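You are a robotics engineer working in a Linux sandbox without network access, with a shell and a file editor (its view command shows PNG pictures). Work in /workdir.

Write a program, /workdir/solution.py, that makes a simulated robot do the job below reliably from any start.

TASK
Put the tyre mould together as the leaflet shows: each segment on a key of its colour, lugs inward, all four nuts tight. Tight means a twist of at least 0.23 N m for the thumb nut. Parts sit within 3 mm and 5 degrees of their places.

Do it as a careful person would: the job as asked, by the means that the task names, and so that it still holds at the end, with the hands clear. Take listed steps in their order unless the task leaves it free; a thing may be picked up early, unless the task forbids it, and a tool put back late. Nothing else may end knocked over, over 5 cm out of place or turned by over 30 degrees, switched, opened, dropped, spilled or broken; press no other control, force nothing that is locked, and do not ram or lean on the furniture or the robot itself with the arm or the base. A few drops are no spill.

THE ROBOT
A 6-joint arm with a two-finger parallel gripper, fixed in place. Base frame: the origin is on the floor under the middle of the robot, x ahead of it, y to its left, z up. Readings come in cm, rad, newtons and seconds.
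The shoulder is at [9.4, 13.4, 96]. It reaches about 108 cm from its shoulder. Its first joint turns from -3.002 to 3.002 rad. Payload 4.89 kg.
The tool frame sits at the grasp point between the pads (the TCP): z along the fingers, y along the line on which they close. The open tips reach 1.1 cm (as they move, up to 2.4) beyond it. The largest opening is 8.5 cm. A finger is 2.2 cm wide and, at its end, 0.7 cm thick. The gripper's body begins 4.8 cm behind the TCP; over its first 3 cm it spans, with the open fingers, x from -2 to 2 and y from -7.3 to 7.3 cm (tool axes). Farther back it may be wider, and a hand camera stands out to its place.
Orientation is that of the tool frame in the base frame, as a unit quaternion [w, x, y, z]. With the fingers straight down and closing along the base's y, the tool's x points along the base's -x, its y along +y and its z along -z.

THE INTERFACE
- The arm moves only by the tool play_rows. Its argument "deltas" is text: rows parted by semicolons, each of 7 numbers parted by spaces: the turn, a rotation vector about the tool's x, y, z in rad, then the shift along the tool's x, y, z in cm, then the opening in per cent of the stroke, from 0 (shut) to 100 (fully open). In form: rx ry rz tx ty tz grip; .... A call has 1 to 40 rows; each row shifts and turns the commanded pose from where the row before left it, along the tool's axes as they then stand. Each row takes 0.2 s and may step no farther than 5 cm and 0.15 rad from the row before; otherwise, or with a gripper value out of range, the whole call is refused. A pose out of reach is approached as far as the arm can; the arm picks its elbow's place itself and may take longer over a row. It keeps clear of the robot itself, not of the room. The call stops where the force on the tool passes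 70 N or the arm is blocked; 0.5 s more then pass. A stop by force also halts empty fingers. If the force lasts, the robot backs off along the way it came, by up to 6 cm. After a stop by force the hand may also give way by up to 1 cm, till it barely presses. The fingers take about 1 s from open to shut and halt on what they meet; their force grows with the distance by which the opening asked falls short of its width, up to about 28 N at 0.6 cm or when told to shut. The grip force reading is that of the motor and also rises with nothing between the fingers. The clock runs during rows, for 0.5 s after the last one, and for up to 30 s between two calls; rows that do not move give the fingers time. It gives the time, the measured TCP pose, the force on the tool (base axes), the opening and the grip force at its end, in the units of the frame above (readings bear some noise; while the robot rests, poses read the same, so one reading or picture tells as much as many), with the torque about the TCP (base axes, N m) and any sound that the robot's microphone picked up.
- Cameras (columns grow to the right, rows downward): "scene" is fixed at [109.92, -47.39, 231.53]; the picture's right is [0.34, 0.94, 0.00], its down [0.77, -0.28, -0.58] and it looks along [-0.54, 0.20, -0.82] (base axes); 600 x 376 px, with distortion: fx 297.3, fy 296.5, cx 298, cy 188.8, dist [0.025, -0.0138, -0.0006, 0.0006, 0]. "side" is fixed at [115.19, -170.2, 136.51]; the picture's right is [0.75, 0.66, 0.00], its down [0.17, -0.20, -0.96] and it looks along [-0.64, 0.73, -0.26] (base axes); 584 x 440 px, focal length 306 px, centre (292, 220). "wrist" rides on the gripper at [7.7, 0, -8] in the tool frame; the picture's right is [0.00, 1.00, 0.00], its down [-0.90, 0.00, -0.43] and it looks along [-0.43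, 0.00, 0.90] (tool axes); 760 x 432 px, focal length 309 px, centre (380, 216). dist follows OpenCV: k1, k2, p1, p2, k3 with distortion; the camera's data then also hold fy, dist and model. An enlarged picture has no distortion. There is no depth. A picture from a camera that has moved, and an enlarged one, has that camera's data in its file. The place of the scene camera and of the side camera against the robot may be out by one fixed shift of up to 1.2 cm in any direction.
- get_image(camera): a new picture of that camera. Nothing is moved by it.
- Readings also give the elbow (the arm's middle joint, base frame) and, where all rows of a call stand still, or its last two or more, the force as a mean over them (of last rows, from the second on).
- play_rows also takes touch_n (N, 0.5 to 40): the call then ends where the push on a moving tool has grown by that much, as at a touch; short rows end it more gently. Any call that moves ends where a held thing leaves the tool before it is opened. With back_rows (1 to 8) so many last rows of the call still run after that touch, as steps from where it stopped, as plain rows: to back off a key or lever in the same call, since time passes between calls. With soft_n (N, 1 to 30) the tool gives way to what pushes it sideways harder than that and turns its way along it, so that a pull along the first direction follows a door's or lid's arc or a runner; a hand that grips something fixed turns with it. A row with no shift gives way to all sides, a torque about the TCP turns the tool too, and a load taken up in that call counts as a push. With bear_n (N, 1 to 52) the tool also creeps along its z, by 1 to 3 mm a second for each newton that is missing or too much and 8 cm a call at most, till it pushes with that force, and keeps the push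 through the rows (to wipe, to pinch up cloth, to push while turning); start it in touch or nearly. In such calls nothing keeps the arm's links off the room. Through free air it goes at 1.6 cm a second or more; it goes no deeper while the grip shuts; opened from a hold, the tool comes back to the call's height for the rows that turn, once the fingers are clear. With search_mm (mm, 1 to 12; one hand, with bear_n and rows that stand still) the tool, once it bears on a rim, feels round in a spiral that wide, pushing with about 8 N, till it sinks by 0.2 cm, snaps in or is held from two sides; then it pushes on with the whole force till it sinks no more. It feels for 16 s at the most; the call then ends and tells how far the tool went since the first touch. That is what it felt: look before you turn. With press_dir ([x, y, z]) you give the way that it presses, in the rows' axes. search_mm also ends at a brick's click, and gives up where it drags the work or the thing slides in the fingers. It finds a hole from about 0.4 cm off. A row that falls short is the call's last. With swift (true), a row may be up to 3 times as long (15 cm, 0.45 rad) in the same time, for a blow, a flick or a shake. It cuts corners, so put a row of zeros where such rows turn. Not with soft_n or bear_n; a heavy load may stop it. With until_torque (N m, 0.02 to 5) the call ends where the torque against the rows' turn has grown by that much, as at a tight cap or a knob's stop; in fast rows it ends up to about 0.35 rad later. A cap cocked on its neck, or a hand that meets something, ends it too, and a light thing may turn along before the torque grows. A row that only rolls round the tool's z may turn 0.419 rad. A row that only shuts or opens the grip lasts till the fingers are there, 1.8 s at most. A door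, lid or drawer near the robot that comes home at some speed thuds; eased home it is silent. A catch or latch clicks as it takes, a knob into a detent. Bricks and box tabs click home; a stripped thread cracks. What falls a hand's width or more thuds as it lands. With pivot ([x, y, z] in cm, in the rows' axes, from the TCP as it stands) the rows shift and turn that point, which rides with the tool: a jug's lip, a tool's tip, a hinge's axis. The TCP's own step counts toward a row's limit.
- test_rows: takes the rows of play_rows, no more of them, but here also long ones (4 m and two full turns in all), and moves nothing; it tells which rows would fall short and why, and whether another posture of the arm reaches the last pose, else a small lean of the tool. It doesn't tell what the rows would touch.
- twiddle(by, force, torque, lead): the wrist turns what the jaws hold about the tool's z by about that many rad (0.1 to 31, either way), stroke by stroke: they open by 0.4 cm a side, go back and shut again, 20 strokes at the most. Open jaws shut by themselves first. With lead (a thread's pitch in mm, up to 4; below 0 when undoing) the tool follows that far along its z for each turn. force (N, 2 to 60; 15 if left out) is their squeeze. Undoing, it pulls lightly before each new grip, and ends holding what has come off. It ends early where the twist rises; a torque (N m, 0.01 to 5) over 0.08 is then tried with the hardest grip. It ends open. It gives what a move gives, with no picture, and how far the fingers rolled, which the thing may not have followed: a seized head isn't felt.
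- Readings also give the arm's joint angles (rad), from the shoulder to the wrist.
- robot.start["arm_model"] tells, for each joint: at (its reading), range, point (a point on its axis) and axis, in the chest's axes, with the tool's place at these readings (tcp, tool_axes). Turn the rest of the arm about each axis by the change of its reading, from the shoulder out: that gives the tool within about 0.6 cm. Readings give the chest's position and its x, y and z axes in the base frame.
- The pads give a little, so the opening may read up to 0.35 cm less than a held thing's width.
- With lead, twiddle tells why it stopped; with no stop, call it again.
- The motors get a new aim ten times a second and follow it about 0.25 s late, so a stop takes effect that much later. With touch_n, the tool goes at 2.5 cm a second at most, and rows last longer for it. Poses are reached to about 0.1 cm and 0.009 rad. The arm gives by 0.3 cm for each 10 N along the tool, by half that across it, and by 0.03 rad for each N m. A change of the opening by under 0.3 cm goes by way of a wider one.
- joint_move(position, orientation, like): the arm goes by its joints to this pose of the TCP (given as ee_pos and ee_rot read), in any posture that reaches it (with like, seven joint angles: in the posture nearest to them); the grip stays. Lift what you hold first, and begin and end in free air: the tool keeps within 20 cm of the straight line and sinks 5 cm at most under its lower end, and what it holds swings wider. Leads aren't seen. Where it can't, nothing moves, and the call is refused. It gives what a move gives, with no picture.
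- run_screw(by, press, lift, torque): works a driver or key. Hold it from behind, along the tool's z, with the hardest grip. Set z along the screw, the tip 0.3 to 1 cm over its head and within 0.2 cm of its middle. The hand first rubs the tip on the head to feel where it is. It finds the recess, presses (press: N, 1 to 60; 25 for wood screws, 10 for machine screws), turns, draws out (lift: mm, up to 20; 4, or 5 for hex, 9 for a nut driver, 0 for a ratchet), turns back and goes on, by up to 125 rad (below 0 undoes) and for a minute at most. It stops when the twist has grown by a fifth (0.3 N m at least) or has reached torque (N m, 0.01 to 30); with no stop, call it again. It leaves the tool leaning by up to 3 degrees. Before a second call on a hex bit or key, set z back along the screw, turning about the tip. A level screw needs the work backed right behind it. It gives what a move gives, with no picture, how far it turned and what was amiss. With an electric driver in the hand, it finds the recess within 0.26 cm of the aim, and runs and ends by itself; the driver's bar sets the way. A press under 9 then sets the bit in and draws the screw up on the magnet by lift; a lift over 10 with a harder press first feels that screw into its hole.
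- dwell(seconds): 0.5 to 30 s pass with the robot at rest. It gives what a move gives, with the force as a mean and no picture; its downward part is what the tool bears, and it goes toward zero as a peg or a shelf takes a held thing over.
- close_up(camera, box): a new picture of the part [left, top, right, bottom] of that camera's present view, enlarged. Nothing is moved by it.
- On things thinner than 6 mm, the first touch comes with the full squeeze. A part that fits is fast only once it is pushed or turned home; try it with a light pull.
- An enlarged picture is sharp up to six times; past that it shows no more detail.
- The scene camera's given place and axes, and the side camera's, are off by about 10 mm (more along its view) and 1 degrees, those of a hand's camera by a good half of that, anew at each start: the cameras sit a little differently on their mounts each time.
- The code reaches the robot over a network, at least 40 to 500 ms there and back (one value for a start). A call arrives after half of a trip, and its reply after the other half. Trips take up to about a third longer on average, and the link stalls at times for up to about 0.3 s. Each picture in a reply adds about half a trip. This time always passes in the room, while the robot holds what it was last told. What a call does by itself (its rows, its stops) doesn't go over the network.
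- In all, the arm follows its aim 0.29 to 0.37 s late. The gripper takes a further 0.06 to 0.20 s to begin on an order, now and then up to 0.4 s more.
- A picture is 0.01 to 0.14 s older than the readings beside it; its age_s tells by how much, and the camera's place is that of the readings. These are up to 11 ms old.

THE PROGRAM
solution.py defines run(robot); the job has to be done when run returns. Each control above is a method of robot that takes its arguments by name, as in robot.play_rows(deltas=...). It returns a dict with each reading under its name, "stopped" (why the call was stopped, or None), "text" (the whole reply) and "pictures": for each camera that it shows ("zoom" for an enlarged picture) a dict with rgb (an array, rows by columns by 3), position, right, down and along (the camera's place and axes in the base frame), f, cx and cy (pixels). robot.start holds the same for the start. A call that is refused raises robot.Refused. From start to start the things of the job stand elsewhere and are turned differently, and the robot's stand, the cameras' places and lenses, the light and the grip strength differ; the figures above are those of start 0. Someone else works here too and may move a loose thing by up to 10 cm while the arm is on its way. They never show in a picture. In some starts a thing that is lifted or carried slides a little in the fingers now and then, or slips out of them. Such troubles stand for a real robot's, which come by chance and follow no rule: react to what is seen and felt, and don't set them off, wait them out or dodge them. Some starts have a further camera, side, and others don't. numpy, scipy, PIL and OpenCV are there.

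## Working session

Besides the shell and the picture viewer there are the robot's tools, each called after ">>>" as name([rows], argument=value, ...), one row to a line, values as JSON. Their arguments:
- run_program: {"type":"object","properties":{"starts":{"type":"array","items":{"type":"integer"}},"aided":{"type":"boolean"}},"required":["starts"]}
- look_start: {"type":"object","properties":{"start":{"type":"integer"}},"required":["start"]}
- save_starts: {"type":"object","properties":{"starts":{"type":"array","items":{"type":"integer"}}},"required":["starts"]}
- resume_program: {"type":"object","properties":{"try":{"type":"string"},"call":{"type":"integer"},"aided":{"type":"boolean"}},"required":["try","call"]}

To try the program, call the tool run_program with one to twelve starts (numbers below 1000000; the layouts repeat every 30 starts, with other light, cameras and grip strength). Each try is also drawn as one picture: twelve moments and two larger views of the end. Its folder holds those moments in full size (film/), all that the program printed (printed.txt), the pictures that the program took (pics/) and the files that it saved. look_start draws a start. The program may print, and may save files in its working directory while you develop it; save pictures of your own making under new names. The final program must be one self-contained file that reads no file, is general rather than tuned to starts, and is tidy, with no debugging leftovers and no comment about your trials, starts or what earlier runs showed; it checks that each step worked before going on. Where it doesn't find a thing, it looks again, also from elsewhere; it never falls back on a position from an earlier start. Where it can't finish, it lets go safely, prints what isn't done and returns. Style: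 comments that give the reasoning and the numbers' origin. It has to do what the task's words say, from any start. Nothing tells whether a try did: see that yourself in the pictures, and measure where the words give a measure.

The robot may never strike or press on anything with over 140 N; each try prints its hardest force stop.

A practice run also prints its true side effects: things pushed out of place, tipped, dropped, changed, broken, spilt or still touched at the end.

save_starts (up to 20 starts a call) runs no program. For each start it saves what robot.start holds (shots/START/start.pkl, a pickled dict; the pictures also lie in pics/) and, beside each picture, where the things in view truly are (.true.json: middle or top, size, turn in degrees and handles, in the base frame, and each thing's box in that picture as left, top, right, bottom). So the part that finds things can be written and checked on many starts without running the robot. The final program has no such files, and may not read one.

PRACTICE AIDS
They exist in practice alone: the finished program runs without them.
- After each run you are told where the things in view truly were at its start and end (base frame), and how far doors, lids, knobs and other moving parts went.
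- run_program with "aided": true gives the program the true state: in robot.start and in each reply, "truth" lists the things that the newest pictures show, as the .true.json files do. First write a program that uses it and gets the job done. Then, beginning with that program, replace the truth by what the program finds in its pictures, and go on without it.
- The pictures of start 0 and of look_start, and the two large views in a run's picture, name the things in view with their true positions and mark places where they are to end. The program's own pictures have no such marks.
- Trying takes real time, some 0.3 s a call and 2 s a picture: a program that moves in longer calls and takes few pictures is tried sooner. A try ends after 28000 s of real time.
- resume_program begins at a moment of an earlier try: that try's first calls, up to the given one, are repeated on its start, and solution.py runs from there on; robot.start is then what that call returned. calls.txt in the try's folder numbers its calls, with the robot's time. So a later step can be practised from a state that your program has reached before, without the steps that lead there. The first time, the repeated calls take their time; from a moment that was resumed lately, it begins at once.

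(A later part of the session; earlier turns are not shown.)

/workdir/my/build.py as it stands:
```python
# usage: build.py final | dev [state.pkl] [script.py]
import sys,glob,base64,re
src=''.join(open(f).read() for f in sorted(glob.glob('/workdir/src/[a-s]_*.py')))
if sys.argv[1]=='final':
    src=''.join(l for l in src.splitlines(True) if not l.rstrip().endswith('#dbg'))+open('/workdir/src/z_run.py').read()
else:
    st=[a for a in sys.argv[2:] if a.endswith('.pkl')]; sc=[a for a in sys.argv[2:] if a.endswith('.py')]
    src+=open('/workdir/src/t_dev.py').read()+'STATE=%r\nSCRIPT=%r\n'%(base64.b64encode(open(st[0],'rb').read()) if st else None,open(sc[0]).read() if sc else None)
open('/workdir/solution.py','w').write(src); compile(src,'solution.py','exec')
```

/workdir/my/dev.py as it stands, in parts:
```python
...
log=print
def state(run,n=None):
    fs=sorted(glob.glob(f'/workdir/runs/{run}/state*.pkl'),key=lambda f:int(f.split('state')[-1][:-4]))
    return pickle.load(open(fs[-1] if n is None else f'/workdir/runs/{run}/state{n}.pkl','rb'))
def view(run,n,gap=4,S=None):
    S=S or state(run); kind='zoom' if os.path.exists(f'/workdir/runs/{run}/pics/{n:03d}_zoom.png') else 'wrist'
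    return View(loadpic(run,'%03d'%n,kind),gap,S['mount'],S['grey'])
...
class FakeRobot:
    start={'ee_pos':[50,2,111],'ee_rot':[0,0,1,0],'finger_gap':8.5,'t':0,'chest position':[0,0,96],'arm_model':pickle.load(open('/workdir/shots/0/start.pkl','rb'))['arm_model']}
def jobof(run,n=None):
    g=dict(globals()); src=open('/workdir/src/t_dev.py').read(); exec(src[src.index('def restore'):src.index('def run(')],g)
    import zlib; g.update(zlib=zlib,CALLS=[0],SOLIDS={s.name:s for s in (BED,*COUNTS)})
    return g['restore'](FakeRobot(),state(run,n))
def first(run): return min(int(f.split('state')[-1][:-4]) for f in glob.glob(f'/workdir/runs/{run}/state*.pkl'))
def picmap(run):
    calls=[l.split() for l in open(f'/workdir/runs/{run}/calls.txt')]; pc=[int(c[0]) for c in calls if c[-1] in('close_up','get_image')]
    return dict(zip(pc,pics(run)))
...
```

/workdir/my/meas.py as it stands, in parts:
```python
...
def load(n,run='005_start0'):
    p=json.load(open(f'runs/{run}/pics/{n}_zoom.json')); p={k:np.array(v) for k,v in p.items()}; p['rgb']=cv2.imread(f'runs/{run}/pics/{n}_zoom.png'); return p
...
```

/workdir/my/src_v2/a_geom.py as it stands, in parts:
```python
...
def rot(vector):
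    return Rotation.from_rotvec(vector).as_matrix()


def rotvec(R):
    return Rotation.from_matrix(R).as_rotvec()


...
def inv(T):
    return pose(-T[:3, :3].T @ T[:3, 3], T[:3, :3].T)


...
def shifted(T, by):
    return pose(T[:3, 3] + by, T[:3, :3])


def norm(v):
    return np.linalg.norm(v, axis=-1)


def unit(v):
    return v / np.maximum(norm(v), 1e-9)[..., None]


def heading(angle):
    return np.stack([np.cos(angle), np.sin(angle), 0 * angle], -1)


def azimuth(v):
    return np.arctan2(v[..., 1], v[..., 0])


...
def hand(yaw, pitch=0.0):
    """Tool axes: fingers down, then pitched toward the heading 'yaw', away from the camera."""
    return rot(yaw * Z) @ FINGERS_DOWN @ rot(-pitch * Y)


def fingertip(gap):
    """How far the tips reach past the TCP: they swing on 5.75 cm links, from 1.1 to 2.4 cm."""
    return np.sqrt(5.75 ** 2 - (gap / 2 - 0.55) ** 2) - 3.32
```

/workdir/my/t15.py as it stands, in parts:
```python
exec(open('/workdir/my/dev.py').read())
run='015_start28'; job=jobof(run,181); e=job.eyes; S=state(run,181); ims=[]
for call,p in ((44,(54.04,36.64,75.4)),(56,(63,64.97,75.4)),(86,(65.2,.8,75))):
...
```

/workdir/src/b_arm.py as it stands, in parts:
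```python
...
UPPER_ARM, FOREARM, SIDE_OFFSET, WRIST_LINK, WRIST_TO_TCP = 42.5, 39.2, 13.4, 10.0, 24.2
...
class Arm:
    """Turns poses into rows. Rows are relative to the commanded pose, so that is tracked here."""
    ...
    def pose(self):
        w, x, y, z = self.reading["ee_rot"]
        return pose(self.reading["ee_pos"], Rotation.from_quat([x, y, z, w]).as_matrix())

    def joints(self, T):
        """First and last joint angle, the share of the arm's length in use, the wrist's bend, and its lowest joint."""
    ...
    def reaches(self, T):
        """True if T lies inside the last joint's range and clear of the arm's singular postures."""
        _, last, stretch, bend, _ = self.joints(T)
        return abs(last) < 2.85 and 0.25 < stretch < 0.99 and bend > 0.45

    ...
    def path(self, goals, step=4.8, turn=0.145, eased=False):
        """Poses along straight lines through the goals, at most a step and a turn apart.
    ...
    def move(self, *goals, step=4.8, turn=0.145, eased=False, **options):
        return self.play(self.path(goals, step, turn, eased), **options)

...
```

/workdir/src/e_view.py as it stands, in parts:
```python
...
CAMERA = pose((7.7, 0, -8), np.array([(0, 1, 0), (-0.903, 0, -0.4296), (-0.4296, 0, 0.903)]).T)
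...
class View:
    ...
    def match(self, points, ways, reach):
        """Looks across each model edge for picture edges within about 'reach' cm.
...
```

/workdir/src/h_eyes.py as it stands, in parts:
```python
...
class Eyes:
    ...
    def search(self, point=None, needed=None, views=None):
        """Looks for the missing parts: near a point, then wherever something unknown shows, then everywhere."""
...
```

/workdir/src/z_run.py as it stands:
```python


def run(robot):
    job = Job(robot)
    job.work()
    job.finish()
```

View /workdir/my/a.png

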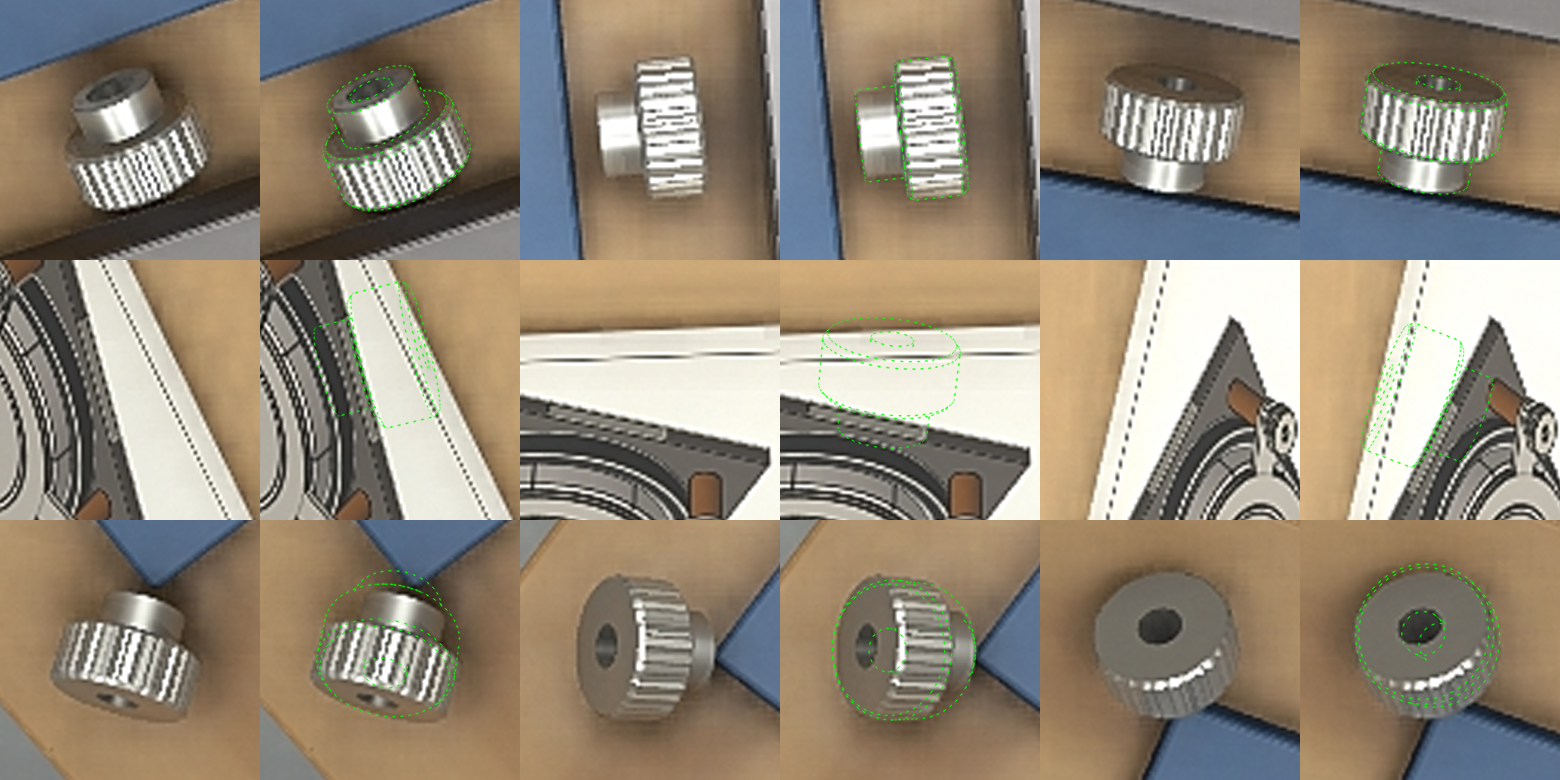

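```bash
cd /workdir; cat > my/t16.py <<'E'
exec(open('/workdir/my/dev.py').read())
for run,st,c1 in (('015_start29',549,675),('015_start3',None,820)):
    job=jobof(run,st); m=picmap(run); S=state(run,st); prev=None
    print(job.arm.base)
    for c in [c for c in sorted(m) if c1-40<c<=c1+3]:
        v=view(run,m[c],8.5,S); T=v.tool; ax=v.stated@pose(R=rot(0*Y))
        aimpt=T[:3,3]+T[:3,:3]@(CAMERA[:3,3]+30*rot(0.1*Y)@CAMERA[:3,2])
        bad=''
        if prev is not None:
            job.arm.aim=prev; J=np.array([job.arm.joints(P) for P in job.arm.path([T],3,0.1)]); bad='stretch %.2f-%.2f bend %.2f last %.2f'%(J[:,2].min(),J[:,2].max(),J[:,3].min(),abs(J[:,1]).max())
        print(c,np.round(T[:3,3],1),'aims',np.round(aimpt,1),np.round(job.arm.joints(T)[:4],2),bad); prev=T
E
python3 my/t16.py; sed -n 660,678p runs/015_start29/calls.txt | tr '\n' ';'
```

```text
[ 5.99  0.01 96.01]
636 [ 62.8 -10.2  87.4] aims [ 71.5 -11.6  69.1] [-0.43 -0.64  0.49  1.  ] 
638 [ 62.2 -15.1  87. ] aims [ 71.6 -11.6  69.3] [-0.63 -1.19  0.49  0.95] stretch 0.49-0.49 bend 0.95 last 1.19
640 [ 18.  -40.3  96.7] aims [ 19.5 -41.3  76.4] [-1.61 -2.42  0.43  1.  ] stretch 0.41-0.48 bend 0.96 last 2.42
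642 [ 25.4 -40.8  95.9] aims [ 19.5 -41.5  76.4] [-1.23 -0.68  0.56  0.94] stretch 0.44-0.56 bend 0.94 last 2.32
644 [ 20.7 -36.8  96.2] aims [ 19.5 -41.6  76.4] [-1.51  0.28  0.41  1.  ] stretch 0.41-0.55 bend 0.94 last 0.62
646 [ 22.6 -10.2  91.7] aims [ 22.8 -14.7  71.8] [-1.11 -0.3   0.24  0.99] stretch 0.24-0.39 bend 0.99 last 0.30
648 [28.6 -9.  90.5] aims [ 22.9 -14.9  71.8] [-0.46 -0.88  0.32  0.88] stretch 0.24-0.32 bend 0.88 last 0.88
650 [ 24.5 -15.   91.9] aims [ 22.9 -15.2  71.6] [-1.16 -2.96  0.26  1.  ] stretch 0.26-0.31 bend 0.89 last 2.96
652 [30.3  5.4 87.5] aims [27.1  4.4 67.4] [-0.19 -2.5   0.26  0.99] stretch 0.24-0.26 bend 0.99 last 2.92
654 [31.2 12.2 86.5] aims [27.5  4.2 68.2] [ 0.31 -0.62  0.38  0.92] stretch 0.27-0.38 bend 0.92 last 2.39
656 [27.   8.3 88.1] aims [27.6  4.4 68.1] [-0.06  0.23  0.25  0.99] stretch 0.25-0.38 bend 0.93 last 0.56
658 [ 29.5 -80.1 103.6] aims [ 28.1 -84.8  83.8] [-1.44  0.51  0.93  1.  ] stretch 0.24-0.93 bend 0.99 last 0.51
660 [ 30.8 -82.3 103.2] aims [ 27.7 -85.3  83.3] [-1.38 -0.04  1.    0.98] stretch 0.94-1.00 bend 0.98 last 0.44
662 [ 25.9 -77.  102. ] aims [ 27.6 -85.2  83.4] [-1.47 -1.48  0.79  1.  ] stretch 0.79-0.99 bend 0.98 last 1.48
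664 [ 95.5 -23.8  74.7] aims [ 94.5 -29.   55. ] [-0.31 -1.64  1.    0.93] stretch 0.71-1.00 bend 0.93 last 1.64
666 [ 95.5 -23.8  74.7] aims [ 94.5 -29.   55. ] [-0.31 -1.64  1.    0.93] stretch 1.00-1.00 bend 0.93 last 1.64
668 [ 93.4 -29.   72.9] aims [ 95.8 -28.8  52.7] [-0.47 -0.48  0.99  1.  ] stretch 0.99-1.00 bend 0.94 last 1.58
670 [ 93.7 -30.1  72.8] aims [ 96.3 -29.9  52.6] [-0.48 -0.46  1.    1.  ] stretch 1.00-1.00 bend 1.00 last 0.46
672 [ 95.5 -26.2  72.9] aims [ 96.4 -29.3  52.8] [-0.37 -1.2   1.    0.97] stretch 1.00-1.00 bend 0.97 last 1.20
674 [ 93.8 -33.3  72.8] aims [ 96.6 -29.2  53. ] [-0.56 -2.7   0.97  0.98] stretch 0.97-1.00 bend 0.98 last 2.70
678 [ 22.7  43.1 100.3] aims [20.9 41.2 80.1] [0.89 0.09 0.62 1.  ] stretch 0.48-0.94 bend 0.98 last 2.65
[ 6.01  0.   95.98]
781 [-82.   40.   74.2] aims [-84.9  48.7  56. ] [ 2.66 -0.34  1.    0.94] 
783 [-79.6  38.6  73. ] aims [-84.8  48.7  56. ] [2.63 0.88 0.92 0.98] stretch 0.92-0.99 bend 0.94 last 0.88
785 [-58.   80.8  87.4] aims [-62.2  90.7  70.1] [2.1  1.29 1.   1.  ] stretch 0.90-1.00 bend 0.98 last 1.29
787 [-57.9  80.8  87.4] aims [-62.1  90.8  70.1] [2.1  1.28 1.   1.  ] stretch 1.00-1.00 bend 1.00 last 1.28
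789 [-60.5  75.1  83.6] aims [-62.   90.5  70.4] [2.26 0.08 0.97 0.91] stretch 0.97-1.00 bend 0.91 last 1.21
791 [-65.9  72.8  81.6] aims [-67.8  88.   68.2] [2.33 0.03 1.   0.89] stretch 0.98-1.00 bend 0.89 last 0.07
793 [-65.1  74.3  82.8] aims [-67.6  88.3  68.2] [2.28 0.4  1.   0.95] stretch 1.00-1.00 bend 0.91 last 0.40
795 [-65.6  70.4  78. ] aims [-67.5  88.2  68.3] [2.33 1.58 0.95 0.9 ] stretch 0.95-1.00 bend 0.90 last 1.58
797 [-38.5  80.9  87.3] aims [-40.4  98.6  77.2] [1.96 1.7  0.81 0.99] stretch 0.81-0.94 bend 0.91 last 1.70
799 [-36.1  84.8  91.3] aims [-40.4  98.6  77. ] [1.88 0.37 0.87 1.  ] stretch 0.81-0.87 bend 0.99 last 1.63
801 [-34.2  80.9  85.3] aims [-40.4  98.5  77. ] [ 1.91 -0.92  0.79  1.  ] stretch 0.79-0.86 bend 1.00 last 0.92
803 [-41.5  94.7 112.2] aims [-48.  111.6 103. ] [ 1.93 -1.26  1.    0.99] stretch 0.80-1.00 bend 0.99 last 1.26
805 [-42.2  94.  112.1] aims [-48.3 111.3 103.3] [ 1.95 -0.84  1.    0.99] stretch 1.00-1.00 bend 0.99 last 1.17
807 [-43.2  93.3 111.4] aims [-48.1 111.3 103.1] [1.94 0.37 0.99 1.  ] stretch 0.99-1.00 bend 0.99 last 0.74
809 [-34.1  59.2  43.7] aims [-40.3  76.7  35.4] [ 2.04 -0.56  0.82  0.98] stretch 0.76-0.97 bend 0.98 last 0.56
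811 [-38.6  58.1  43.3] aims [-40.3  76.9  35.6] [ 2.24 -1.53  0.91  0.79] stretch 0.82-0.91 bend 0.79 last 1.53
813 [-33.1  61.5  47. ] aims [-40.3  76.9  35.7] [ 1.94 -2.97  0.8   1.  ] stretch 0.80-0.90 bend 0.81 last 2.97
815 [-50.8  68.5  71.9] aims [-65.   79.6  62.3] [ 2.04 -1.79  0.8   0.96] stretch 0.77-0.80 bend 0.96 last 2.88
817 [-53.2  64.3  68.4] aims [-65.   79.9  62.6] [ 2.18 -1.02  0.82  1.  ] stretch 0.80-0.82 bend 0.97 last 1.72
819 [-55.7  61.9  64.7] aims [-64.9  79.9  62.6] [ 2.27 -0.18  0.88  0.97] stretch 0.82-0.88 bend 0.97 last 0.94
823 [ 30.5  42.3 100.3] aims [28.6 40.5 80.1] [ 0.77 -0.01  0.65  1.  ] stretch 0.37-0.83 bend 0.91 last 0.16
660 1317.9 s close_up;661 1320.9 s play_rows;662 1321.3 s close_up;663 1325.1 s play_rows;664 1325.5 s close_up;665 1327.2 s play_rows;666 1327.6 s close_up;667 1330.3 s play_rows;668 1330.7 s close_up;669 1333.0 s play_rows;670 1333.4 s close_up;671 1336.5 s play_rows;672 1337.0 s close_up;673 1340.5 s play_rows;674 1340.8 s close_up;675 1343.1 s play_rows;676 1345.0 s play_rows;677 1348.2 s play_rows;678 1348.6 s get_image;
```

```bash
cd /workdir; cat > my/t16.py <<'E'
exec(open('/workdir/my/dev.py').read())
import re
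for run in ('015_start29','015_start3','015_start28','015_start6'):
    job=jobof(run,first(run)); m=picmap(run); e=job.eyes; cs=sorted(m)
    def tool(c):
        f=glob.glob(f'runs/{run}/pics/{m[c]:03d}_*.json')[0]; p=json.load(open(f))
        return pose(p['position'],Rotation.from_matrix(np.stack([p['right'],p['down'],p['along']],1)).as_matrix())@inv(CAMERA)
    was=False; n=0
    for l in open(f'runs/{run}/log.txt'):
        g=re.match(r'#(\d+)\s+look at \[\s*(\S+)\s+(\S+?)\s*\] (\d)',l)
        if not g: continue
        c=int(g[1]); spot=np.array([float(g[2]),float(g[3]),e.bench+2]); i=cs.index(c)
        for j in range(i-int(g[4])+1,i+1):
            T=tool(cs[j]); off=norm(T[:3,3]+T[:3,:3]@(CAMERA[:3,3]+30*rot(0.1*Y)@CAMERA[:3,2])-spot)
            if off>1.5 and not was and n<3:
                n+=1; job.arm.aim=tool(cs[j-1]); J=np.array([job.arm.joints(P) for P in job.arm.path([T],3,0.1)])
                print(run,cs[j],'off %.1f'%off,'from',np.round(job.arm.aim[:3,3],0),'to',np.round(T[:3,3],0),'stretch %.2f-%.2f bend %.2f last %.2f'%(J[:,2].min(),J[:,2].max(),J[:,3].min(),abs(J[:,1]).max()),np.round(job.arm.joints(T)[:4],2))
            was=off>1.5
E
python3 my/t16.py; cat runs/00[2-8]*/printed.txt | grep -i -E "short|reach" | cut -c1-400 | head -5
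```

```text
015_start29 228 off 3.0 from [ 42.  23. 100.] to [53. -3. 93.] stretch 0.51-0.57 bend 1.00 last 1.73 [-0.39 -1.73  0.52  1.  ]
015_start29 252 off 1.8 from [58. 31. 95.] to [31. 50. 98.] stretch 0.62-0.66 bend 0.99 last 1.07 [0.82 0.81 0.63 0.99]
015_start29 264 off 2.5 from [43. 60. 97.] to [39. 14. 95.] stretch 0.41-0.76 bend 0.99 last 0.94 [-0.05  0.83  0.41  1.  ]
would fall short: row 1 (row 1: joint 3 at its end (1 is at the shoulder); short by 35.1 cm and 0.0 rad; no clear posture reaches the last pose from here)
would fall short: row 1 (row 1: joint 6 at its end (1 is at the shoulder); short by 0.2 cm and 0.803 rad; another posture of the arm reaches the last pose)
{'stopped': None, 'text': 'every row is in reach', 'every row is in reach': '', 'pictures': {}}Traceback (most recent call last):
  File "/workdir/my/t16.py", line 12, in <module>
    c=int(g[1]); spot=np.array([float(g[2]),float(g[3]),e.bench+2]); i=cs.index(c)
                                                                       ~~~~~~~~^^^
ValueError: 711 is not in list
```

```bash
cd /workdir; cat > my/t16.py <<'E'
exec(open('/workdir/my/dev.py').read())
import re
for run in ('015_start29','015_start3','015_start28','015_start6'):
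    job=jobof(run,first(run)); m=picmap(run); e=job.eyes; cs=sorted(m); out=[]; S=state(run,first(run))
    def tool(c):
        f=glob.glob(f'runs/{run}/pics/{m[c]:03d}_*.json')[0]; p=json.load(open(f))
        return pose(p['position'],Rotation.from_matrix(np.stack([p['right'],p['down'],p['along']],1)).as_matrix())@inv(CAMERA)
    shown=0; last=0
    for l in open(f'runs/{run}/log.txt'):
        g=re.match(r'#(\d+)\s+look at \[\s*(\S+)\s+(\S+?)\s*\] (\d)',l)
        if not g or g[4]=='0': continue
        c=int(g[1]); spot=np.array([float(g[2]),float(g[3]),e.bench+2])
        if c not in cs: continue
        i=cs.index(c)
        for j in range(i-int(g[4])+1,i+1):
            T=tool(cs[j]); off=norm(T[:3,3]+T[:3,:3]@(CAMERA[:3,3]+30*rot(0.1*Y)@CAMERA[:3,2])-spot)
            if off>last+3.5 and shown<3:
                shown+=1; job.arm.aim=tool(cs[j-1]); J=np.array([job.arm.joints(P) for P in job.arm.path([T],3,0.1)])
                print('   ',run,cs[j],'off %.1f'%off,'from',np.round(job.arm.aim[:3,3],0),'to',np.round(T[:3,3],0),'stretch %.2f-%.2f bend %.2f last %.2f'%(J[:,2].min(),J[:,2].max(),J[:,3].min(),abs(J[:,1]).max()),np.round(job.arm.joints(T)[:4],2))
            last=off
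        out.append('%d:%.1f'%(c,off))
    print(run,' '.join(out[:75]))
E
python3 my/t16.py
```

```text
    015_start29 360 off 4.7 from [24. 40. 97.] to [ 70. -15.  92.] stretch 0.45-0.73 bend 0.99 last 1.19 [-0.47  1.09  0.73  1.  ]
    015_start29 426 off 42.0 from [ 75. -30.  91.] to [22. 30. 96.] stretch 0.37-0.80 bend 1.00 last 1.99 [ 0.62 -1.76  0.39  1.  ]
    015_start29 432 off 81.0 from [18. 33. 97.] to [61. 29. 93.] stretch 0.42-0.58 bend 1.00 last 0.85 [0.29 0.18 0.58 1.  ]
015_start29 32:0.2 38:0.1 44:0.2 50:0.1 56:0.1 62:0.1 68:0.1 74:0.4 80:0.2 86:0.3 92:0.3 98:0.1 104:0.2 110:0.2 210:1.2 232:3.2 238:2.2 244:0.9 250:1.4 256:1.2 262:1.1 268:2.0 274:0.3 280:2.4 286:2.9 292:2.4 298:2.1 304:3.9 310:2.1 316:3.0 322:1.6 328:3.6 334:3.4 340:3.4 346:4.3 352:1.4 358:1.0 364:4.8 370:4.1 376:4.5 382:5.4 388:4.6 394:2.8 400:2.9 406:4.9 412:4.8 418:5.5 424:5.8 430:42.2 436:81.0 442:100.1 448:43.8 454:71.2 460:89.2 466:41.2 472:56.6 478:76.7 484:40.6 490:69.6 496:58.0 502:70.9 525:72.7 531:42.4 537:60.9 543:71.0 549:59.4 556:67.9 578:66.8 584:69.5 590:56.7 596:73.6 602:74.9 608:90.8 614:63.7 620:92.5
    015_start3 702 off 84.9 from [-11.  64.  96.] to [19. 33. 96.] stretch 0.41-0.71 bend 1.00 last 1.31 [0.79 0.31 0.41 1.  ]
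    015_start3 714 off 139.9 from [19. 81. 91.] to [-39.  27.  81.] stretch 0.53-0.77 bend 0.93 last 3.06 [2.43 3.06 0.57 0.98]
    015_start3 749 off 136.3 from [-75.  17.  70.] to [-81.  46.  76.] stretch 0.83-1.00 bend 1.00 last 1.50 [2.51 1.5  1.   1.  ]
015_start3 32:0.2 38:0.1 44:0.1 50:0.1 56:0.2 62:0.1 68:0.2 74:0.2 80:0.1 86:0.2 92:0.1 98:0.1 163:0.1 426:0.3 448:0.1 454:0.2 460:0.1 466:0.3 472:0.2 478:0.1 484:0.3 490:0.2 496:0.3 502:0.1 508:0.2 514:0.3 520:0.2 526:0.2 532:0.2 538:0.4 544:0.3 550:0.2 556:0.5 562:0.4 568:0.4 574:0.3 580:0.3 586:0.2 592:0.2 598:0.4 604:0.2 610:0.3 616:0.4 622:0.3 628:0.4 634:0.4 640:0.2 646:0.5 652:0.3 658:0.4 664:0.4 670:0.5 676:0.4 682:0.5 688:0.5 694:0.5 700:0.3 706:84.8 712:20.8 718:139.6 724:120.0 747:102.5 753:136.4 759:131.0 765:139.9 771:141.4 777:107.2 783:130.2 789:154.8 795:121.1 801:135.9 807:161.7 813:73.1 819:113.2 843:0.2
    015_start28 1960 off 47.7 from [-11.  57.  95.] to [-13.  35.  91.] stretch 0.32-0.56 bend 0.93 last 2.20 [ 1.48 -2.2   0.32  0.93]
    015_start28 1966 off 119.4 from [-13.  35.  91.] to [-60.  62. 115.] stretch 0.35-1.00 bend 0.93 last 2.07 [ 2.17 -0.48  1.    0.96]
    015_start28 1978 off 146.7 from [-56.  44. 109.] to [-64.  64. 118.] stretch 0.77-1.00 bend 0.91 last 0.06 [2.15 0.04 1.   0.91]
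015_start28 32:0.1 38:0.3 44:0.1 50:0.1 56:0.2 62:0.1 68:0.1 74:0.1 80:0.2 86:0.2 92:0.2 98:0.2 104:0.1 110:0.3 116:0.1 139:0.3 145:0.1 151:0.1 157:0.1 163:0.2 169:0.1 175:0.3 181:0.0 447:0.2 469:0.2 475:0.3 481:0.2 487:0.2 493:0.2 499:0.4 505:0.2 511:0.3 517:0.3 523:0.2 529:0.2 535:0.1 541:0.2 547:0.2 553:0.3 559:0.3 565:0.2 571:0.6 577:0.2 583:0.2 589:0.3 595:0.2 601:0.2 607:0.3 613:0.4 619:0.3 625:0.3 631:0.1 637:0.2 643:0.3 649:0.3 655:0.2 661:0.3 667:0.3 673:0.2 679:0.2 685:0.4 691:0.3 697:0.1 703:0.4 709:0.3 715:0.2 721:0.3 727:0.1 733:0.1 739:0.1 762:0.1 768:0.2 774:0.2 780:0.3 786:0.3
015_start6 32:0.1 38:0.1 44:0.2 50:0.1 56:0.1 62:0.1 68:0.1 74:0.2 80:0.2 86:0.1 92:0.1 98:0.1 104:0.3 110:0.2 116:0.1 122:0.2 128:0.0 134:0.1 232:0.1 414:0.0 436:0.2 442:0.1 448:0.2 454:0.2 460:0.3 466:0.2 472:0.1 478:0.2 484:0.2 490:0.1 496:0.1 502:0.0 508:0.1 514:0.1 520:0.1 526:0.2 532:0.1 538:0.1 544:0.2 550:0.1 556:0.1 562:0.2 568:0.2 574:0.3 580:0.1 586:0.2 592:0.1 598:0.1 604:0.3 610:0.2 616:0.2 622:0.1 628:0.2 634:0.2 640:0.1 646:0.1 652:0.1 658:0.2 664:0.1 670:0.1 676:0.0 682:0.2 688:0.1 694:0.1 700:0.1 706:0.2 729:0.1 735:0.1 741:0.2 747:0.2 753:0.2 759:0.2 765:0.2 771:0.1 777:0.2
```

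```bash
cd /workdir; cat > my/t17.py <<'E'
exec(open('/workdir/my/dev.py').read())
import re
for run,c,c2 in (('015_start3',700,706),('015_start29',424,430)):
    m=picmap(run); print(view(run,m[c]).tool.round(4).tolist()); print([l[:60] for l in open(f'runs/{run}/log.txt') if re.match(r'#(%d|%d) '%(c,c2),l)]); print(state(run)['bed'][:3,3])
E
python3 my/t17.py
cat > my/s_test.py <<'E'
arm=job.arm; e=job.eyes
def show(tag): print(tag,'|',arm.reading['text'][:420].replace('\n',' / '),'| aim',arm.aim[:3,3],'is',arm.pose[:3,3],'rot miss %.3f'%norm(rotvec((inv(arm.aim)@arm.pose)[:3,:3])),[k for k in arm.reading if k not in base_keys])
arm.move(shifted(arm.aim,0.1*Z)); base_keys=set(arm.reading)
A,B=np.array([-13.,62,76]),np.array([76.,-28,76])
for k,(ya,yb,opt) in enumerate(((-1.3,-1.3,dict(step=12,turn=.4,swift=True)),(1.3,1.3,dict(step=12,turn=.4,swift=True)),(1.3,1.3,{}))):
    TA=pose(A+24*Z,hand(azimuth(A-arm.base)+ya)); TB=pose(B+24*Z,hand(azimuth(B-arm.base)+yb))
    for T in (TA,TB):
        arm.move(T,T,**opt); show('%d'%k)
        for _ in range(3):
            if norm(arm.pose[:3,3]-T[:3,3])>1: arm.aim=arm.pose; arm.move(T); show('  again')
bed=np.array([49.5,35.4,75.8]); way=unit(np.array([1.,1,0]))
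arm.gap=0; T=pose(bed-12.8*way+(fingertip(0)-1.2)*Z,hand(np.pi/4))
arm.move(shifted(T,20*Z),T); show('down')
for _ in range(2): arm.move(shifted(arm.aim,3*way),step=0.5,touch_n=40); show('push')
arm.move(shifted(arm.aim,-2*way),shifted(T,20*Z))
E
python3 my/build.py dev my/s_test.py
```

```text
[[-0.9664, -0.252, -0.0512, -11.2787], [-0.2519, 0.9677, -0.0092, 64.0053], [0.0519, 0.004, -0.9986, 96.3615], [0.0, 0.0, 0.0, 1.0]]
['#700   look at [-9.66 64.4 ] 3\n', '#700   look at [40.51 98.71] 0\n', '#706   look at [ 80.57 -26.11] 3\n']
[49.401 35.312 75.867]
[[-0.7184, -0.6956, -0.0056, 74.8871], [-0.6931, 0.7152, 0.09, -29.9532], [-0.0586, 0.0685, -0.9959, 90.7738], [0.0, 0.0, 0.0, 1.0]]
['#424   look at [ 78.83 -25.96] 3\n', '#430   look at [-12.38  61.43] 3\n']
[42.477 35.386 75.884]
```

>>> run_program(starts=[3])

```text
start 3: the program ran to its end; ended at 39 s after 22 calls; force stops 0; side effects: none; picture: runs/016_start3/film.png
truly, at the start (base frame, cm): keyed bed middle [49.5, 35.4, 78.4], turned -45.0 degrees; lower sidewall plate middle [77.8, 15.1, 75.9], turned -45.0 degrees; bead core middle [23.3, 41.8, 75.9], turned -153.0 degrees; closing ring middle [77.8, 15.1, 76.0], turned -45.0 degrees; upper sidewall plate middle [27.7, 70.4, 76.6], turned 35.0 degrees; coarse tread segment middle [12.8, 45.5, 76.7], turned 5.0 degrees; fine tread segment middle [65.2, 8.1, 77.0], turned -45.0 degrees; coarse tread segment middle [17.8, 56.8, 77.0], turned -28.0 degrees; fine tread segment middle [71.9, 1.4, 77.0], turned -45.0 degrees; coarse tread segment middle [7.0, 57.9, 76.8], turned -30.0 degrees; fine tread segment middle [57.8, 4.1, 77.0], turned 27.0 degrees; coarse tread segment middle [32.9, 46.1, 77.0], turned 0.0 degrees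; fine tread segment middle [56.8, 11.3, 77.0], turned -126.0 degrees; distance bush middle [30.0, 27.8, 76.2], turned -3.0 degrees; distance bush middle [51.7, 60.4, 74.8], turned 136.0 degrees; distance bush middle [28.2, 37.4, 77.0], turned -110.0 degrees
truly, at the end (base frame, cm): keyed bed middle [49.5, 35.4, 78.4], turned -45.0 degrees; lower sidewall plate middle [77.8, 15.1, 75.9], turned -45.0 degrees; bead core middle [23.3, 41.8, 75.9], turned -153.0 degrees; closing ring middle [77.8, 15.1, 76.0], turned -45.0 degrees; upper sidewall plate middle [27.7, 70.4, 76.6], turned 35.0 degrees; coarse tread segment middle [12.8, 45.5, 76.7], turned 5.0 degrees; fine tread segment middle [65.2, 8.1, 77.0], turned -45.0 degrees; coarse tread segment middle [17.8, 56.8, 77.0], turned -28.0 degrees; fine tread segment middle [71.9, 1.4, 77.0], turned -45.0 degrees; coarse tread segment middle [7.0, 57.9, 76.8], turned -30.0 degrees; fine tread segment middle [57.8, 4.1, 77.0], turned 27.0 degrees; coarse tread segment middle [32.9, 46.1, 77.0], turned 0.0 degrees; fine tread segment middle [56.8, 11.3, 77.0], turned -126.0 degrees; distance bush middle [51.7, 60.4, 74.8], turned 136.0 degrees; thumb nut middle [64.5, 26.2, 75.9], turned 155.0 degrees; thumb nut middle [67.7, -1.4, 75.8], turned -34.0 degrees
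, 1.566, -1.485] / elbow: [-0.24, -9.8, 136.64] / out of reach, approached as far as the arm can: row 1 (row 1: the arm would meet the robot's body; short by 4.6 cm and 0.087 rad) / joints allow a turn ab | aim [ 76. -28. 100.] is [11.1  37.46 99.91] rot miss 1.636 ['out of reach, approached as far as the arm can']
  again | t: 30.7 / ee_pos: [11.1, 37.46, 99.91] / ee_rot: [-0.001, 0.957, -0.289, -0.003] / wrist_force: [0.4, -0.2, -0.2] / ft_torque: [-0.01, 0.0, 0.0] / finger_gap: 8.53 / gripper_force: 0.0 / joint angles: [1.07, -0.281, 0.0, 2.182, 1.901, 1.566, -1.485] / elbow: [-0.24, -9.8, 136.64] / out of reach, approached as far as the arm can: row 1 (row 1: the arm would meet the robot's body; short by 4.7 cm and 0.087 rad) / joints allow a turn about | aim [ 76. -28. 100.] is [11.1  37.46 99.91] rot miss 1.636 ['out of reach, approached as far as the arm can']
down | t: 32.6 / ee_pos: [11.09, 37.46, 99.91] / ee_rot: [-0.001, 0.957, -0.289, -0.003] / wrist_force: [0.8, -0.5, 0.1] / ft_torque: [-0.02, 0.01, 0.03] / finger_gap: 0.01 / gripper_force: 29.8 / joint angles: [1.07, -0.281, 0.0, 2.182, 1.901, 1.566, -1.485] / elbow: [-0.24, -9.8, 136.64] / out of reach, approached as far as the arm can: row 1 (row 1: the arm would meet the robot's body; short by 4.6 cm and 0.017 rad) / joints allow a turn ab | aim [40.45 26.35 77.  ] is [11.09 37.46 99.91] rot miss 1.770 ['out of reach, approached as far as the arm can']
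push | t: 35.0 / ee_pos: [8.73, 39.13, 99.81] / ee_rot: [-0.001, 0.957, -0.289, -0.003] / wrist_force: [-0.1, 0.7, -0.5] / ft_torque: [0.0, -0.02, 0.01] / finger_gap: 0.01 / gripper_force: 29.0 / joint angles: [1.148, -0.239, 0.0, 2.155, 1.918, 1.566, -1.407] / elbow: [1.05, -8.97, 137.18] / joints allow a turn about the tool's z of: [4.363, -1.571] / chest position: [0.01, 0.0, 95.98] / chest axes: [[1.0, 0.0, 0.0], [0.0, 1.0, 0.0], [0.0, 0.0,  | aim [42.57 28.47 77.  ] is [ 8.73 39.13 99.81] rot miss 1.770 []
push | t: 37.4 / ee_pos: [6.26, 40.84, 99.81] / ee_rot: [-0.001, 0.957, -0.289, -0.003] / wrist_force: [0.5, 0.2, -0.3] / ft_torque: [0.01, 0.03, 0.03] / finger_gap: 0.01 / gripper_force: 30.2 / joint angles: [1.227, -0.195, 0.0, 2.122, 1.929, 1.566, -1.328] / elbow: [2.42, -7.56, 137.72] / joints allow a turn about the tool's z of: [4.363, -1.745] / chest position: [0.01, 0.0, 95.98] / chest axes: [[1.0, 0.0, 0.0], [0.0, 1.0, 0.0], [0.0, 0.0, 1 | aim [44.69 30.59 77.  ] is [ 6.26 40.84 99.81] rot miss 1.770 []
real 40 cpu 2 robot 39
```

```bash
cd /workdir; cat > my/s_test.py <<'E'
import re
arm=job.arm; e=job.eyes; rng=np.random.default_rng(int(arm.pose[0,3]*100)); data=[]
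arm.move(pose((45,38,100),hand(0.7)))
n=0
while n<220:
    a,r=rng.uniform(-0.7,1.9),rng.uniform(28,60) if n%3 else rng.uniform(60,105)
    p=arm.base*(1,1,0)+r*heading(np.array(a))+rng.choice([76,85,96])*Z
    if (p[0]+p[1])/2**.5<32: continue
    R=rot(rng.choice([0,.3,.8,1.1])*heading(np.array(rng.uniform(0,7))))@hand(rng.uniform(0,7)); T=pose(p,R)
    if not arm.reaches(T) or arm.joints(T)[4]<87: continue
    n+=1; P=[arm.aim]+arm.path([T],4,0.15)
    if len(P)>40: continue
    rows=[" ".join("%.5f"%v for v in (*rotvec(s[:3,:3]),*s[:3,3],100)) for s in (inv(a)@b for a,b in zip(P,P[1:]))]
    data.append((P,robot.test_rows(deltas="; ".join(rows))["text"]))
pickle.dump((arm.base,data),open('data.pkl','wb'))
if abs(arm.base[2]-95.98)<0.011 and abs(arm.base[0]-6.01)<0.011:
    bed=np.array([49.5,35.4,75.8]); way=unit(np.array([1.,1,0]))
    arm.gap=0; T=pose(bed-12.8*way+(fingertip(0)-1.2)*Z,hand(np.pi/4))
    arm.move(shifted(T,20*Z),shifted(T,4*Z)); arm.move(T,touch_n=10); print(arm.pose[:3,3],T[:3,3])
    for _ in range(2): arm.move(shifted(arm.aim,2*way),step=0.5,touch_n=30); print(arm.pose[:3,3],arm.reading['wrist_force'])
    arm.move(shifted(arm.aim,-2*way),shifted(T,20*Z))
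E
python3 my/build.py dev my/s_test.py
```

```text
(no output)
```

>>> run_program(starts=[3,29])

```text
start 3: the program ran to its end; ended at 79 s after 226 calls; force stops 0; side effects: none; picture: runs/017_start3/film.png
truly, at the start (base frame, cm): keyed bed middle [49.5, 35.4, 78.4], turned -45.0 degrees; lower sidewall plate middle [77.8, 15.1, 75.9], turned -45.0 degrees; bead core middle [23.3, 41.8, 75.9], turned -153.0 degrees; closing ring middle [77.8, 15.1, 76.0], turned -45.0 degrees; upper sidewall plate middle [27.7, 70.4, 76.6], turned 35.0 degrees; coarse tread segment middle [12.8, 45.5, 76.7], turned 5.0 degrees; fine tread segment middle [65.2, 8.1, 77.0], turned -45.0 degrees; coarse tread segment middle [17.8, 56.8, 77.0], turned -28.0 degrees; fine tread segment middle [71.9, 1.4, 77.0], turned -45.0 degrees; coarse tread segment middle [7.0, 57.9, 76.8], turned -30.0 degrees; fine tread segment middle [57.8, 4.1, 77.0], turned 27.0 degrees; coarse tread segment middle [32.9, 46.1, 77.0], turned 0.0 degrees; fine tread segment middle [56.8, 11.3, 77.0], turned -126.0 degrees; distance bush middle [30.0, 27.8, 76.2], turned -3.0 degrees; distance bush middle [51.7, 60.4, 74.8], turned 136.0 degrees; distance bush middle [28.2, 37.4, 77.0], turned -110.0 degrees
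truly, at the end (base frame, cm): keyed bed middle [49.5, 35.4, 78.4], turned -45.0 degrees; lower sidewall plate middle [77.8, 15.1, 75.9], turned -45.0 degrees; bead core middle [23.3, 41.8, 75.9], turned -153.0 degrees; closing ring middle [77.8, 15.1, 76.0], turned -45.0 degrees; upper sidewall plate middle [27.7, 70.4, 76.6], turned 35.0 degrees; coarse tread segment middle [12.8, 45.5, 76.7], turned 5.0 degrees; fine tread segment middle [65.2, 8.1, 77.0], turned -45.0 degrees; coarse tread segment middle [17.8, 56.8, 77.0], turned -28.0 degrees; fine tread segment middle [71.9, 1.4, 77.0], turned -45.0 degrees; coarse tread segment middle [7.0, 57.9, 76.8], turned -30.0 degrees; fine tread segment middle [57.8, 4.1, 77.0], turned 27.0 degrees; coarse tread segment middle [32.9, 46.1, 77.0], turned 0.0 degrees; fine tread segment middle [56.8, 11.3, 77.0], turned -126.0 degrees; distance bush middle [30.0, 27.8, 76.2], turned -3.0 degrees; distance bush middle [51.7, 60.4, 74.8], turned 136.0 degrees; distance bush middle [28.2, 37.4, 77.0], turned -110.0 degrees
[40.4  26.38 77.06] [40.45 26.35 77.  ]
[40.88 26.89 76.95] [-3.3, -2.2, 0.9]
[40.93 26.97 76.96] [-2.0, -1.6, 0.5]
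real 84 cpu 3 robot 79

start 29: the program ran to its end; ended at 90 s after 221 calls; force stops 0; side effects: none; picture: runs/017_start29/film.png
truly, at the start (base frame, cm): keyed bed middle [42.4, 35.4, 78.4], turned -45.0 degrees; lower sidewall plate middle [71.7, 16.0, 75.9], turned -43.0 degrees; bead core middle [20.4, 44.1, 75.9], turned 28.0 degrees; closing ring middle [71.7, 16.0, 76.0], turned -43.0 degrees; upper sidewall plate middle [28.0, 69.6, 76.4], turned 121.0 degrees; coarse tread segment middle [2.7, 60.0, 76.9], turned -8.0 degrees; fine tread segment middle [59.3, 8.6, 77.0], turned -43.0 degrees; coarse tread segment middle [-0.7, 50.6, 76.2], turned -43.0 degrees; fine tread segment middle [57.1, 26.8, 77.0], turned -98.0 degrees; coarse tread segment middle [22.5, 28.9, 75.6], turned 33.0 degrees; fine tread segment middle [51.1, 7.2, 77.0], turned 114.0 degrees; coarse tread segment middle [10.2, 47.4, 77.0], turned -45.0 degrees; fine tread segment middle [58.9, -7.0, 75.6], turned 131.0 degrees; distance bush middle [59.4, 44.4, 76.2], turned -19.0 degrees; distance bush middle [29.0, 29.2, 74.8], turned 70.0 degrees; distance bush middle [8.9, 40.5, 76.2], turned -86.0 degrees
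truly, at the end (base frame, cm): keyed bed middle [42.4, 35.4, 78.4], turned -45.0 degrees; lower sidewall plate middle [71.7, 16.0, 75.9], turned -43.0 degrees; bead core middle [20.4, 44.1, 75.9], turned 28.0 degrees; closing ring middle [71.7, 16.0, 76.0], turned -43.0 degrees; upper sidewall plate middle [28.0, 69.6, 76.4], turned 121.0 degrees; coarse tread segment middle [2.7, 60.0, 76.9], turned -8.0 degrees; fine tread segment middle [59.3, 8.6, 77.0], turned -43.0 degrees; coarse tread segment middle [-0.7, 50.6, 76.2], turned -43.0 degrees; fine tread segment middle [57.1, 26.8, 77.0], turned -98.0 degrees; coarse tread segment middle [22.5, 28.9, 75.6], turned 33.0 degrees; fine tread segment middle [51.1, 7.2, 77.0], turned 114.0 degrees; coarse tread segment middle [10.2, 47.4, 77.0], turned -45.0 degrees; fine tread segment middle [58.9, -7.0, 75.6], turned 131.0 degrees; distance bush middle [59.4, 44.4, 76.2], turned -19.0 degrees; distance bush middle [29.0, 29.2, 74.8], turned 70.0 degrees; distance bush middle [8.9, 40.5, 76.2], turned -86.0 degrees
real 89 cpu 3 robot 2
```

```bash
cd /workdir; cat > my/t18.py <<'E'
exec(open('/workdir/my/dev.py').read())
import re,collections
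arm=Arm(FakeRobot()); ok=[];bad=[]; why=collections.Counter()
def feats(T):
    first,last,stretch,bend,low=arm.joints(T); z=T[:3,2]; wrist=T[:3,3]-WRIST_TO_TCP*z-arm.base; across=heading(first+np.pi/2); out=unit(np.cross(z,across))
    end=wrist-WRIST_LINK*out-SIDE_OFFSET*across; d=norm(end); r=end@heading(first)
    lift=np.arctan2(r,end[2])-np.arccos(np.clip((UPPER_ARM**2+d*d-FOREARM**2)/(2*UPPER_ARM*d),-1,1))
    el=arm.base+UPPER_ARM*(np.sin(lift)*heading(first)+np.cos(lift)*Z); h=el+SIDE_OFFSET*across
    fore=unit(end+arm.base-el); fold=fore@z
    return [first,lift,h[0],h[1],last,stretch,bend,low,fold,T[2,3],norm(T[:2,3]),np.degrees(np.arccos(-z[2]))]
for run in ('017_start3','017_start29'):
    base,data=pickle.load(open(f'runs/{run}/data.pkl','rb')); arm.base=base
    for P,t in data:
        g=re.search(r'\(row (\d+): ([^;]*);',t)
        k=int(g[1]) if g else len(P)
        ok+=[feats(T) for T in P[1:k]]
        if g: why[g[2]]+=1; bad.append((g[2],feats(P[k]),arm.reaches(P[k])))
ok=np.array(ok); print(why,len(ok)); print('first lift hx hy last stretch bend low fold z r lean'); print(ok.min(0).round(2)); print(ok.max(0).round(2))
for w,f,r in sorted(bad,key=lambda b:(b[0],b[1][2]))[::1][:75]: print(w[-14:],np.round(f,2),r)
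pickle.dump((ok,bad),open('my/probe.pkl','wb'))
E
python3 my/t18.py | cut -c1-150
```

```text
Counter({"the arm would meet the robot's body": 9}) 6423
first lift hx hy last stretch bend low fold z r lean
[ -0.89  -1.34 -28.8  -11.37  -2.84   0.19   0.45  87.08  -0.79  76.    33.45    nan]
[  1.97   1.44  49.73  41.73   2.85   0.99   1.   124.05   1.    99.86 109.98    nan]
e robot's body [  0.71  -0.45 -16.71  -1.87  -0.52   0.34   0.99 117.87   0.6   96.57  37.02  14.73] True
e robot's body [  0.64  -0.38 -14.63   1.26   1.91   0.36   1.   118.44   0.62  97.    40.2   12.89] True
e robot's body [  0.69  -0.35 -13.65   1.21   1.44   0.4    1.   120.87   0.39  96.67  37.64   0.  ] True
e robot's body [ -0.86  -1.63 -11.63  40.85   0.46   0.27   0.73 113.74  -0.5   96.2   34.09  43.54] True
e robot's body [ 1.19  0.41 -0.08 20.7  -2.47  0.46  0.54 98.53  0.37 86.   46.86 58.82] True
e robot's body [ 1.    0.35  2.46 19.38 -1.56  0.31  0.47 95.98  0.4  85.   38.06 63.03] True
e robot's body [ 1.06  0.45  3.35 22.53  1.17  0.41  0.52 98.3   0.49 86.07 48.82 58.52] True
e robot's body [  0.74   0.23   4.24  16.5   -2.23   0.48   0.53 109.06   0.39  96.33  52.73  57.77] True
e robot's body [ 0.96  0.87 13.76 34.4   0.73  0.76  0.54 97.3   0.43 86.25 78.58 57.77] True/workdir/my/t18.py:10: RuntimeWarning: invalid value encountered in arccos
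  return [first,lift,h[0],h[1],last,stretch,bend,low,fold,T[2,3],norm(T[:2,3]),np.degrees(np.arccos(-z[2]))]
```

```bash
cd /workdir; python3 - <<'E'
import pickle,numpy as np
np.set_printoptions(suppress=True,precision=2,linewidth=160)
ok,bad=pickle.load(open('my/probe.pkl','rb'))
m=(ok[:,2]<-10.5)&(abs(ok[:,3])<14); print(ok[m][:,[0,1,2,3,5,9,10,11]][np.argsort(ok[m][:,2])][:22])
for lo,hi in ((.45,.5),(.5,.55),(.55,.6),(.6,.7)): print(lo,((ok[:,6]>=lo)&(ok[:,6]<hi)).sum())
print(ok[ok[:,6]<.56][:,[0,1,4,5,6,8,11]]); print((ok[:,1]<-0.6).sum(), (ok[:,5]<0.3).sum())
E
```

```text
[[  0.06  -0.75 -23.78  11.63   0.22  97.    39.31  34.38]
 [  0.14  -0.64 -21.04   9.83   0.25  97.2   40.61  32.09]
 [  0.35  -0.52 -18.6    5.24   0.35  96.    33.45   0.  ]
 [  0.2   -0.55 -18.53   8.78   0.27  97.4   41.92  29.79]
 [  0.25  -0.48 -16.24   8.21   0.3   97.6   43.22  27.5 ]
 [  0.39  -0.4  -14.51   5.97   0.39  96.57  37.09   0.  ]
 [  1.97   0.49 -14.23  13.28   0.54  96.    57.72  63.03]
 [  0.29  -0.41 -14.12   7.99   0.32  97.8   44.53  25.21]
 [  0.66  -0.34 -13.52   1.87   0.38  97.14  40.55  12.28]
 [  0.63  -0.34 -13.39   2.43   0.38  97.2   41.4   12.03]
 [  1.9    0.41 -12.15  11.73   0.51  96.27  55.93  58.82]
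 [  0.62  -0.3  -12.14   3.54   0.4   97.4   42.62  11.17]
 [  0.33  -0.35 -12.14   8.01   0.35  98.    45.84  22.92]
 [  0.66  -0.29 -11.99   2.99   0.42  97.    39.61   0.  ]
 [  0.02  -0.43 -11.83  13.02   0.39  96.31  36.22  15.87]
 [  0.61  -0.27 -10.87   4.59   0.41  97.6   43.84  10.31]
 [  0.58  -0.27 -10.81   4.96   0.4   96.    42.69  17.19]
 [  0.43  -0.29 -10.76   7.08   0.43  97.14  40.72   0.  ]
 [  0.09  -0.37 -10.6   12.02   0.4   96.62  38.07  14.54]]
0.45 9
0.5 18
0.55 22
0.6 73
[[ 0.42  0.74 -2.65  0.79  0.53  0.24 57.98]
 [ 0.42  0.77 -2.75  0.8   0.49  0.22 60.5 ]
 [ 0.43  0.81 -2.84  0.81  0.45  0.21 63.03]
 [ 0.6   0.6  -0.23  0.33  0.5   0.47 63.03]
 [ 1.12  0.94  1.77  0.72  0.53  0.53 63.03]
 [ 1.97  0.49  1.87  0.54  0.52  0.51 63.03]
 [ 0.14  0.66  0.13  0.66  0.52  0.51 63.03]
 [ 0.74  0.6  -2.59  0.68  0.54  0.44 58.52]
 [ 0.75  0.64 -2.66  0.69  0.51  0.43 60.77]
 [ 0.76  0.67 -2.72  0.69  0.48  0.42 63.03]
 [ 0.22  0.31  2.44  0.39  0.54  0.32 60.92]
 [ 0.21  0.33  2.51  0.39  0.52  0.3  63.03]
 [ 0.77  0.29  2.14  0.36  0.53  0.29 63.03]
 [ 1.24  0.5  -0.14  0.68  0.55  0.11 59.09]
 [ 1.29  0.55 -0.13  0.7   0.48  0.12 63.03]
 [ 0.03  0.74 -1.51  0.68  0.52  0.39 58.52]
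 [ 0.01  0.81 -1.61  0.7   0.45  0.34 63.03]
 [ 1.04  1.12  0.49  0.97  0.53 -0.25 63.03]
 [ 1.65  0.59  2.16  0.6   0.54  0.16 63.03]
 [-0.28 -0.37 -1.17  0.26  0.49  0.14 63.03]
 [-0.14  1.04 -0.37  0.88  0.52 -0.04 63.03]
 [-0.86  0.58  0.85  0.4   0.55  0.54 60.29]
 [-0.89  0.64  0.93  0.42  0.5   0.49 63.03]
 [ 0.13  0.39 -2.29  0.41  0.55  0.49 56.72]
 [ 0.11  0.43 -2.42  0.4   0.5   0.46 59.87]
 [ 0.1   0.48 -2.55  0.4   0.45  0.42 63.03]
 [ 0.96  0.27 -1.49  0.33  0.55  0.47 57.02]
 [ 0.98  0.31 -1.53  0.32  0.51  0.44 60.02]]
5 77
```

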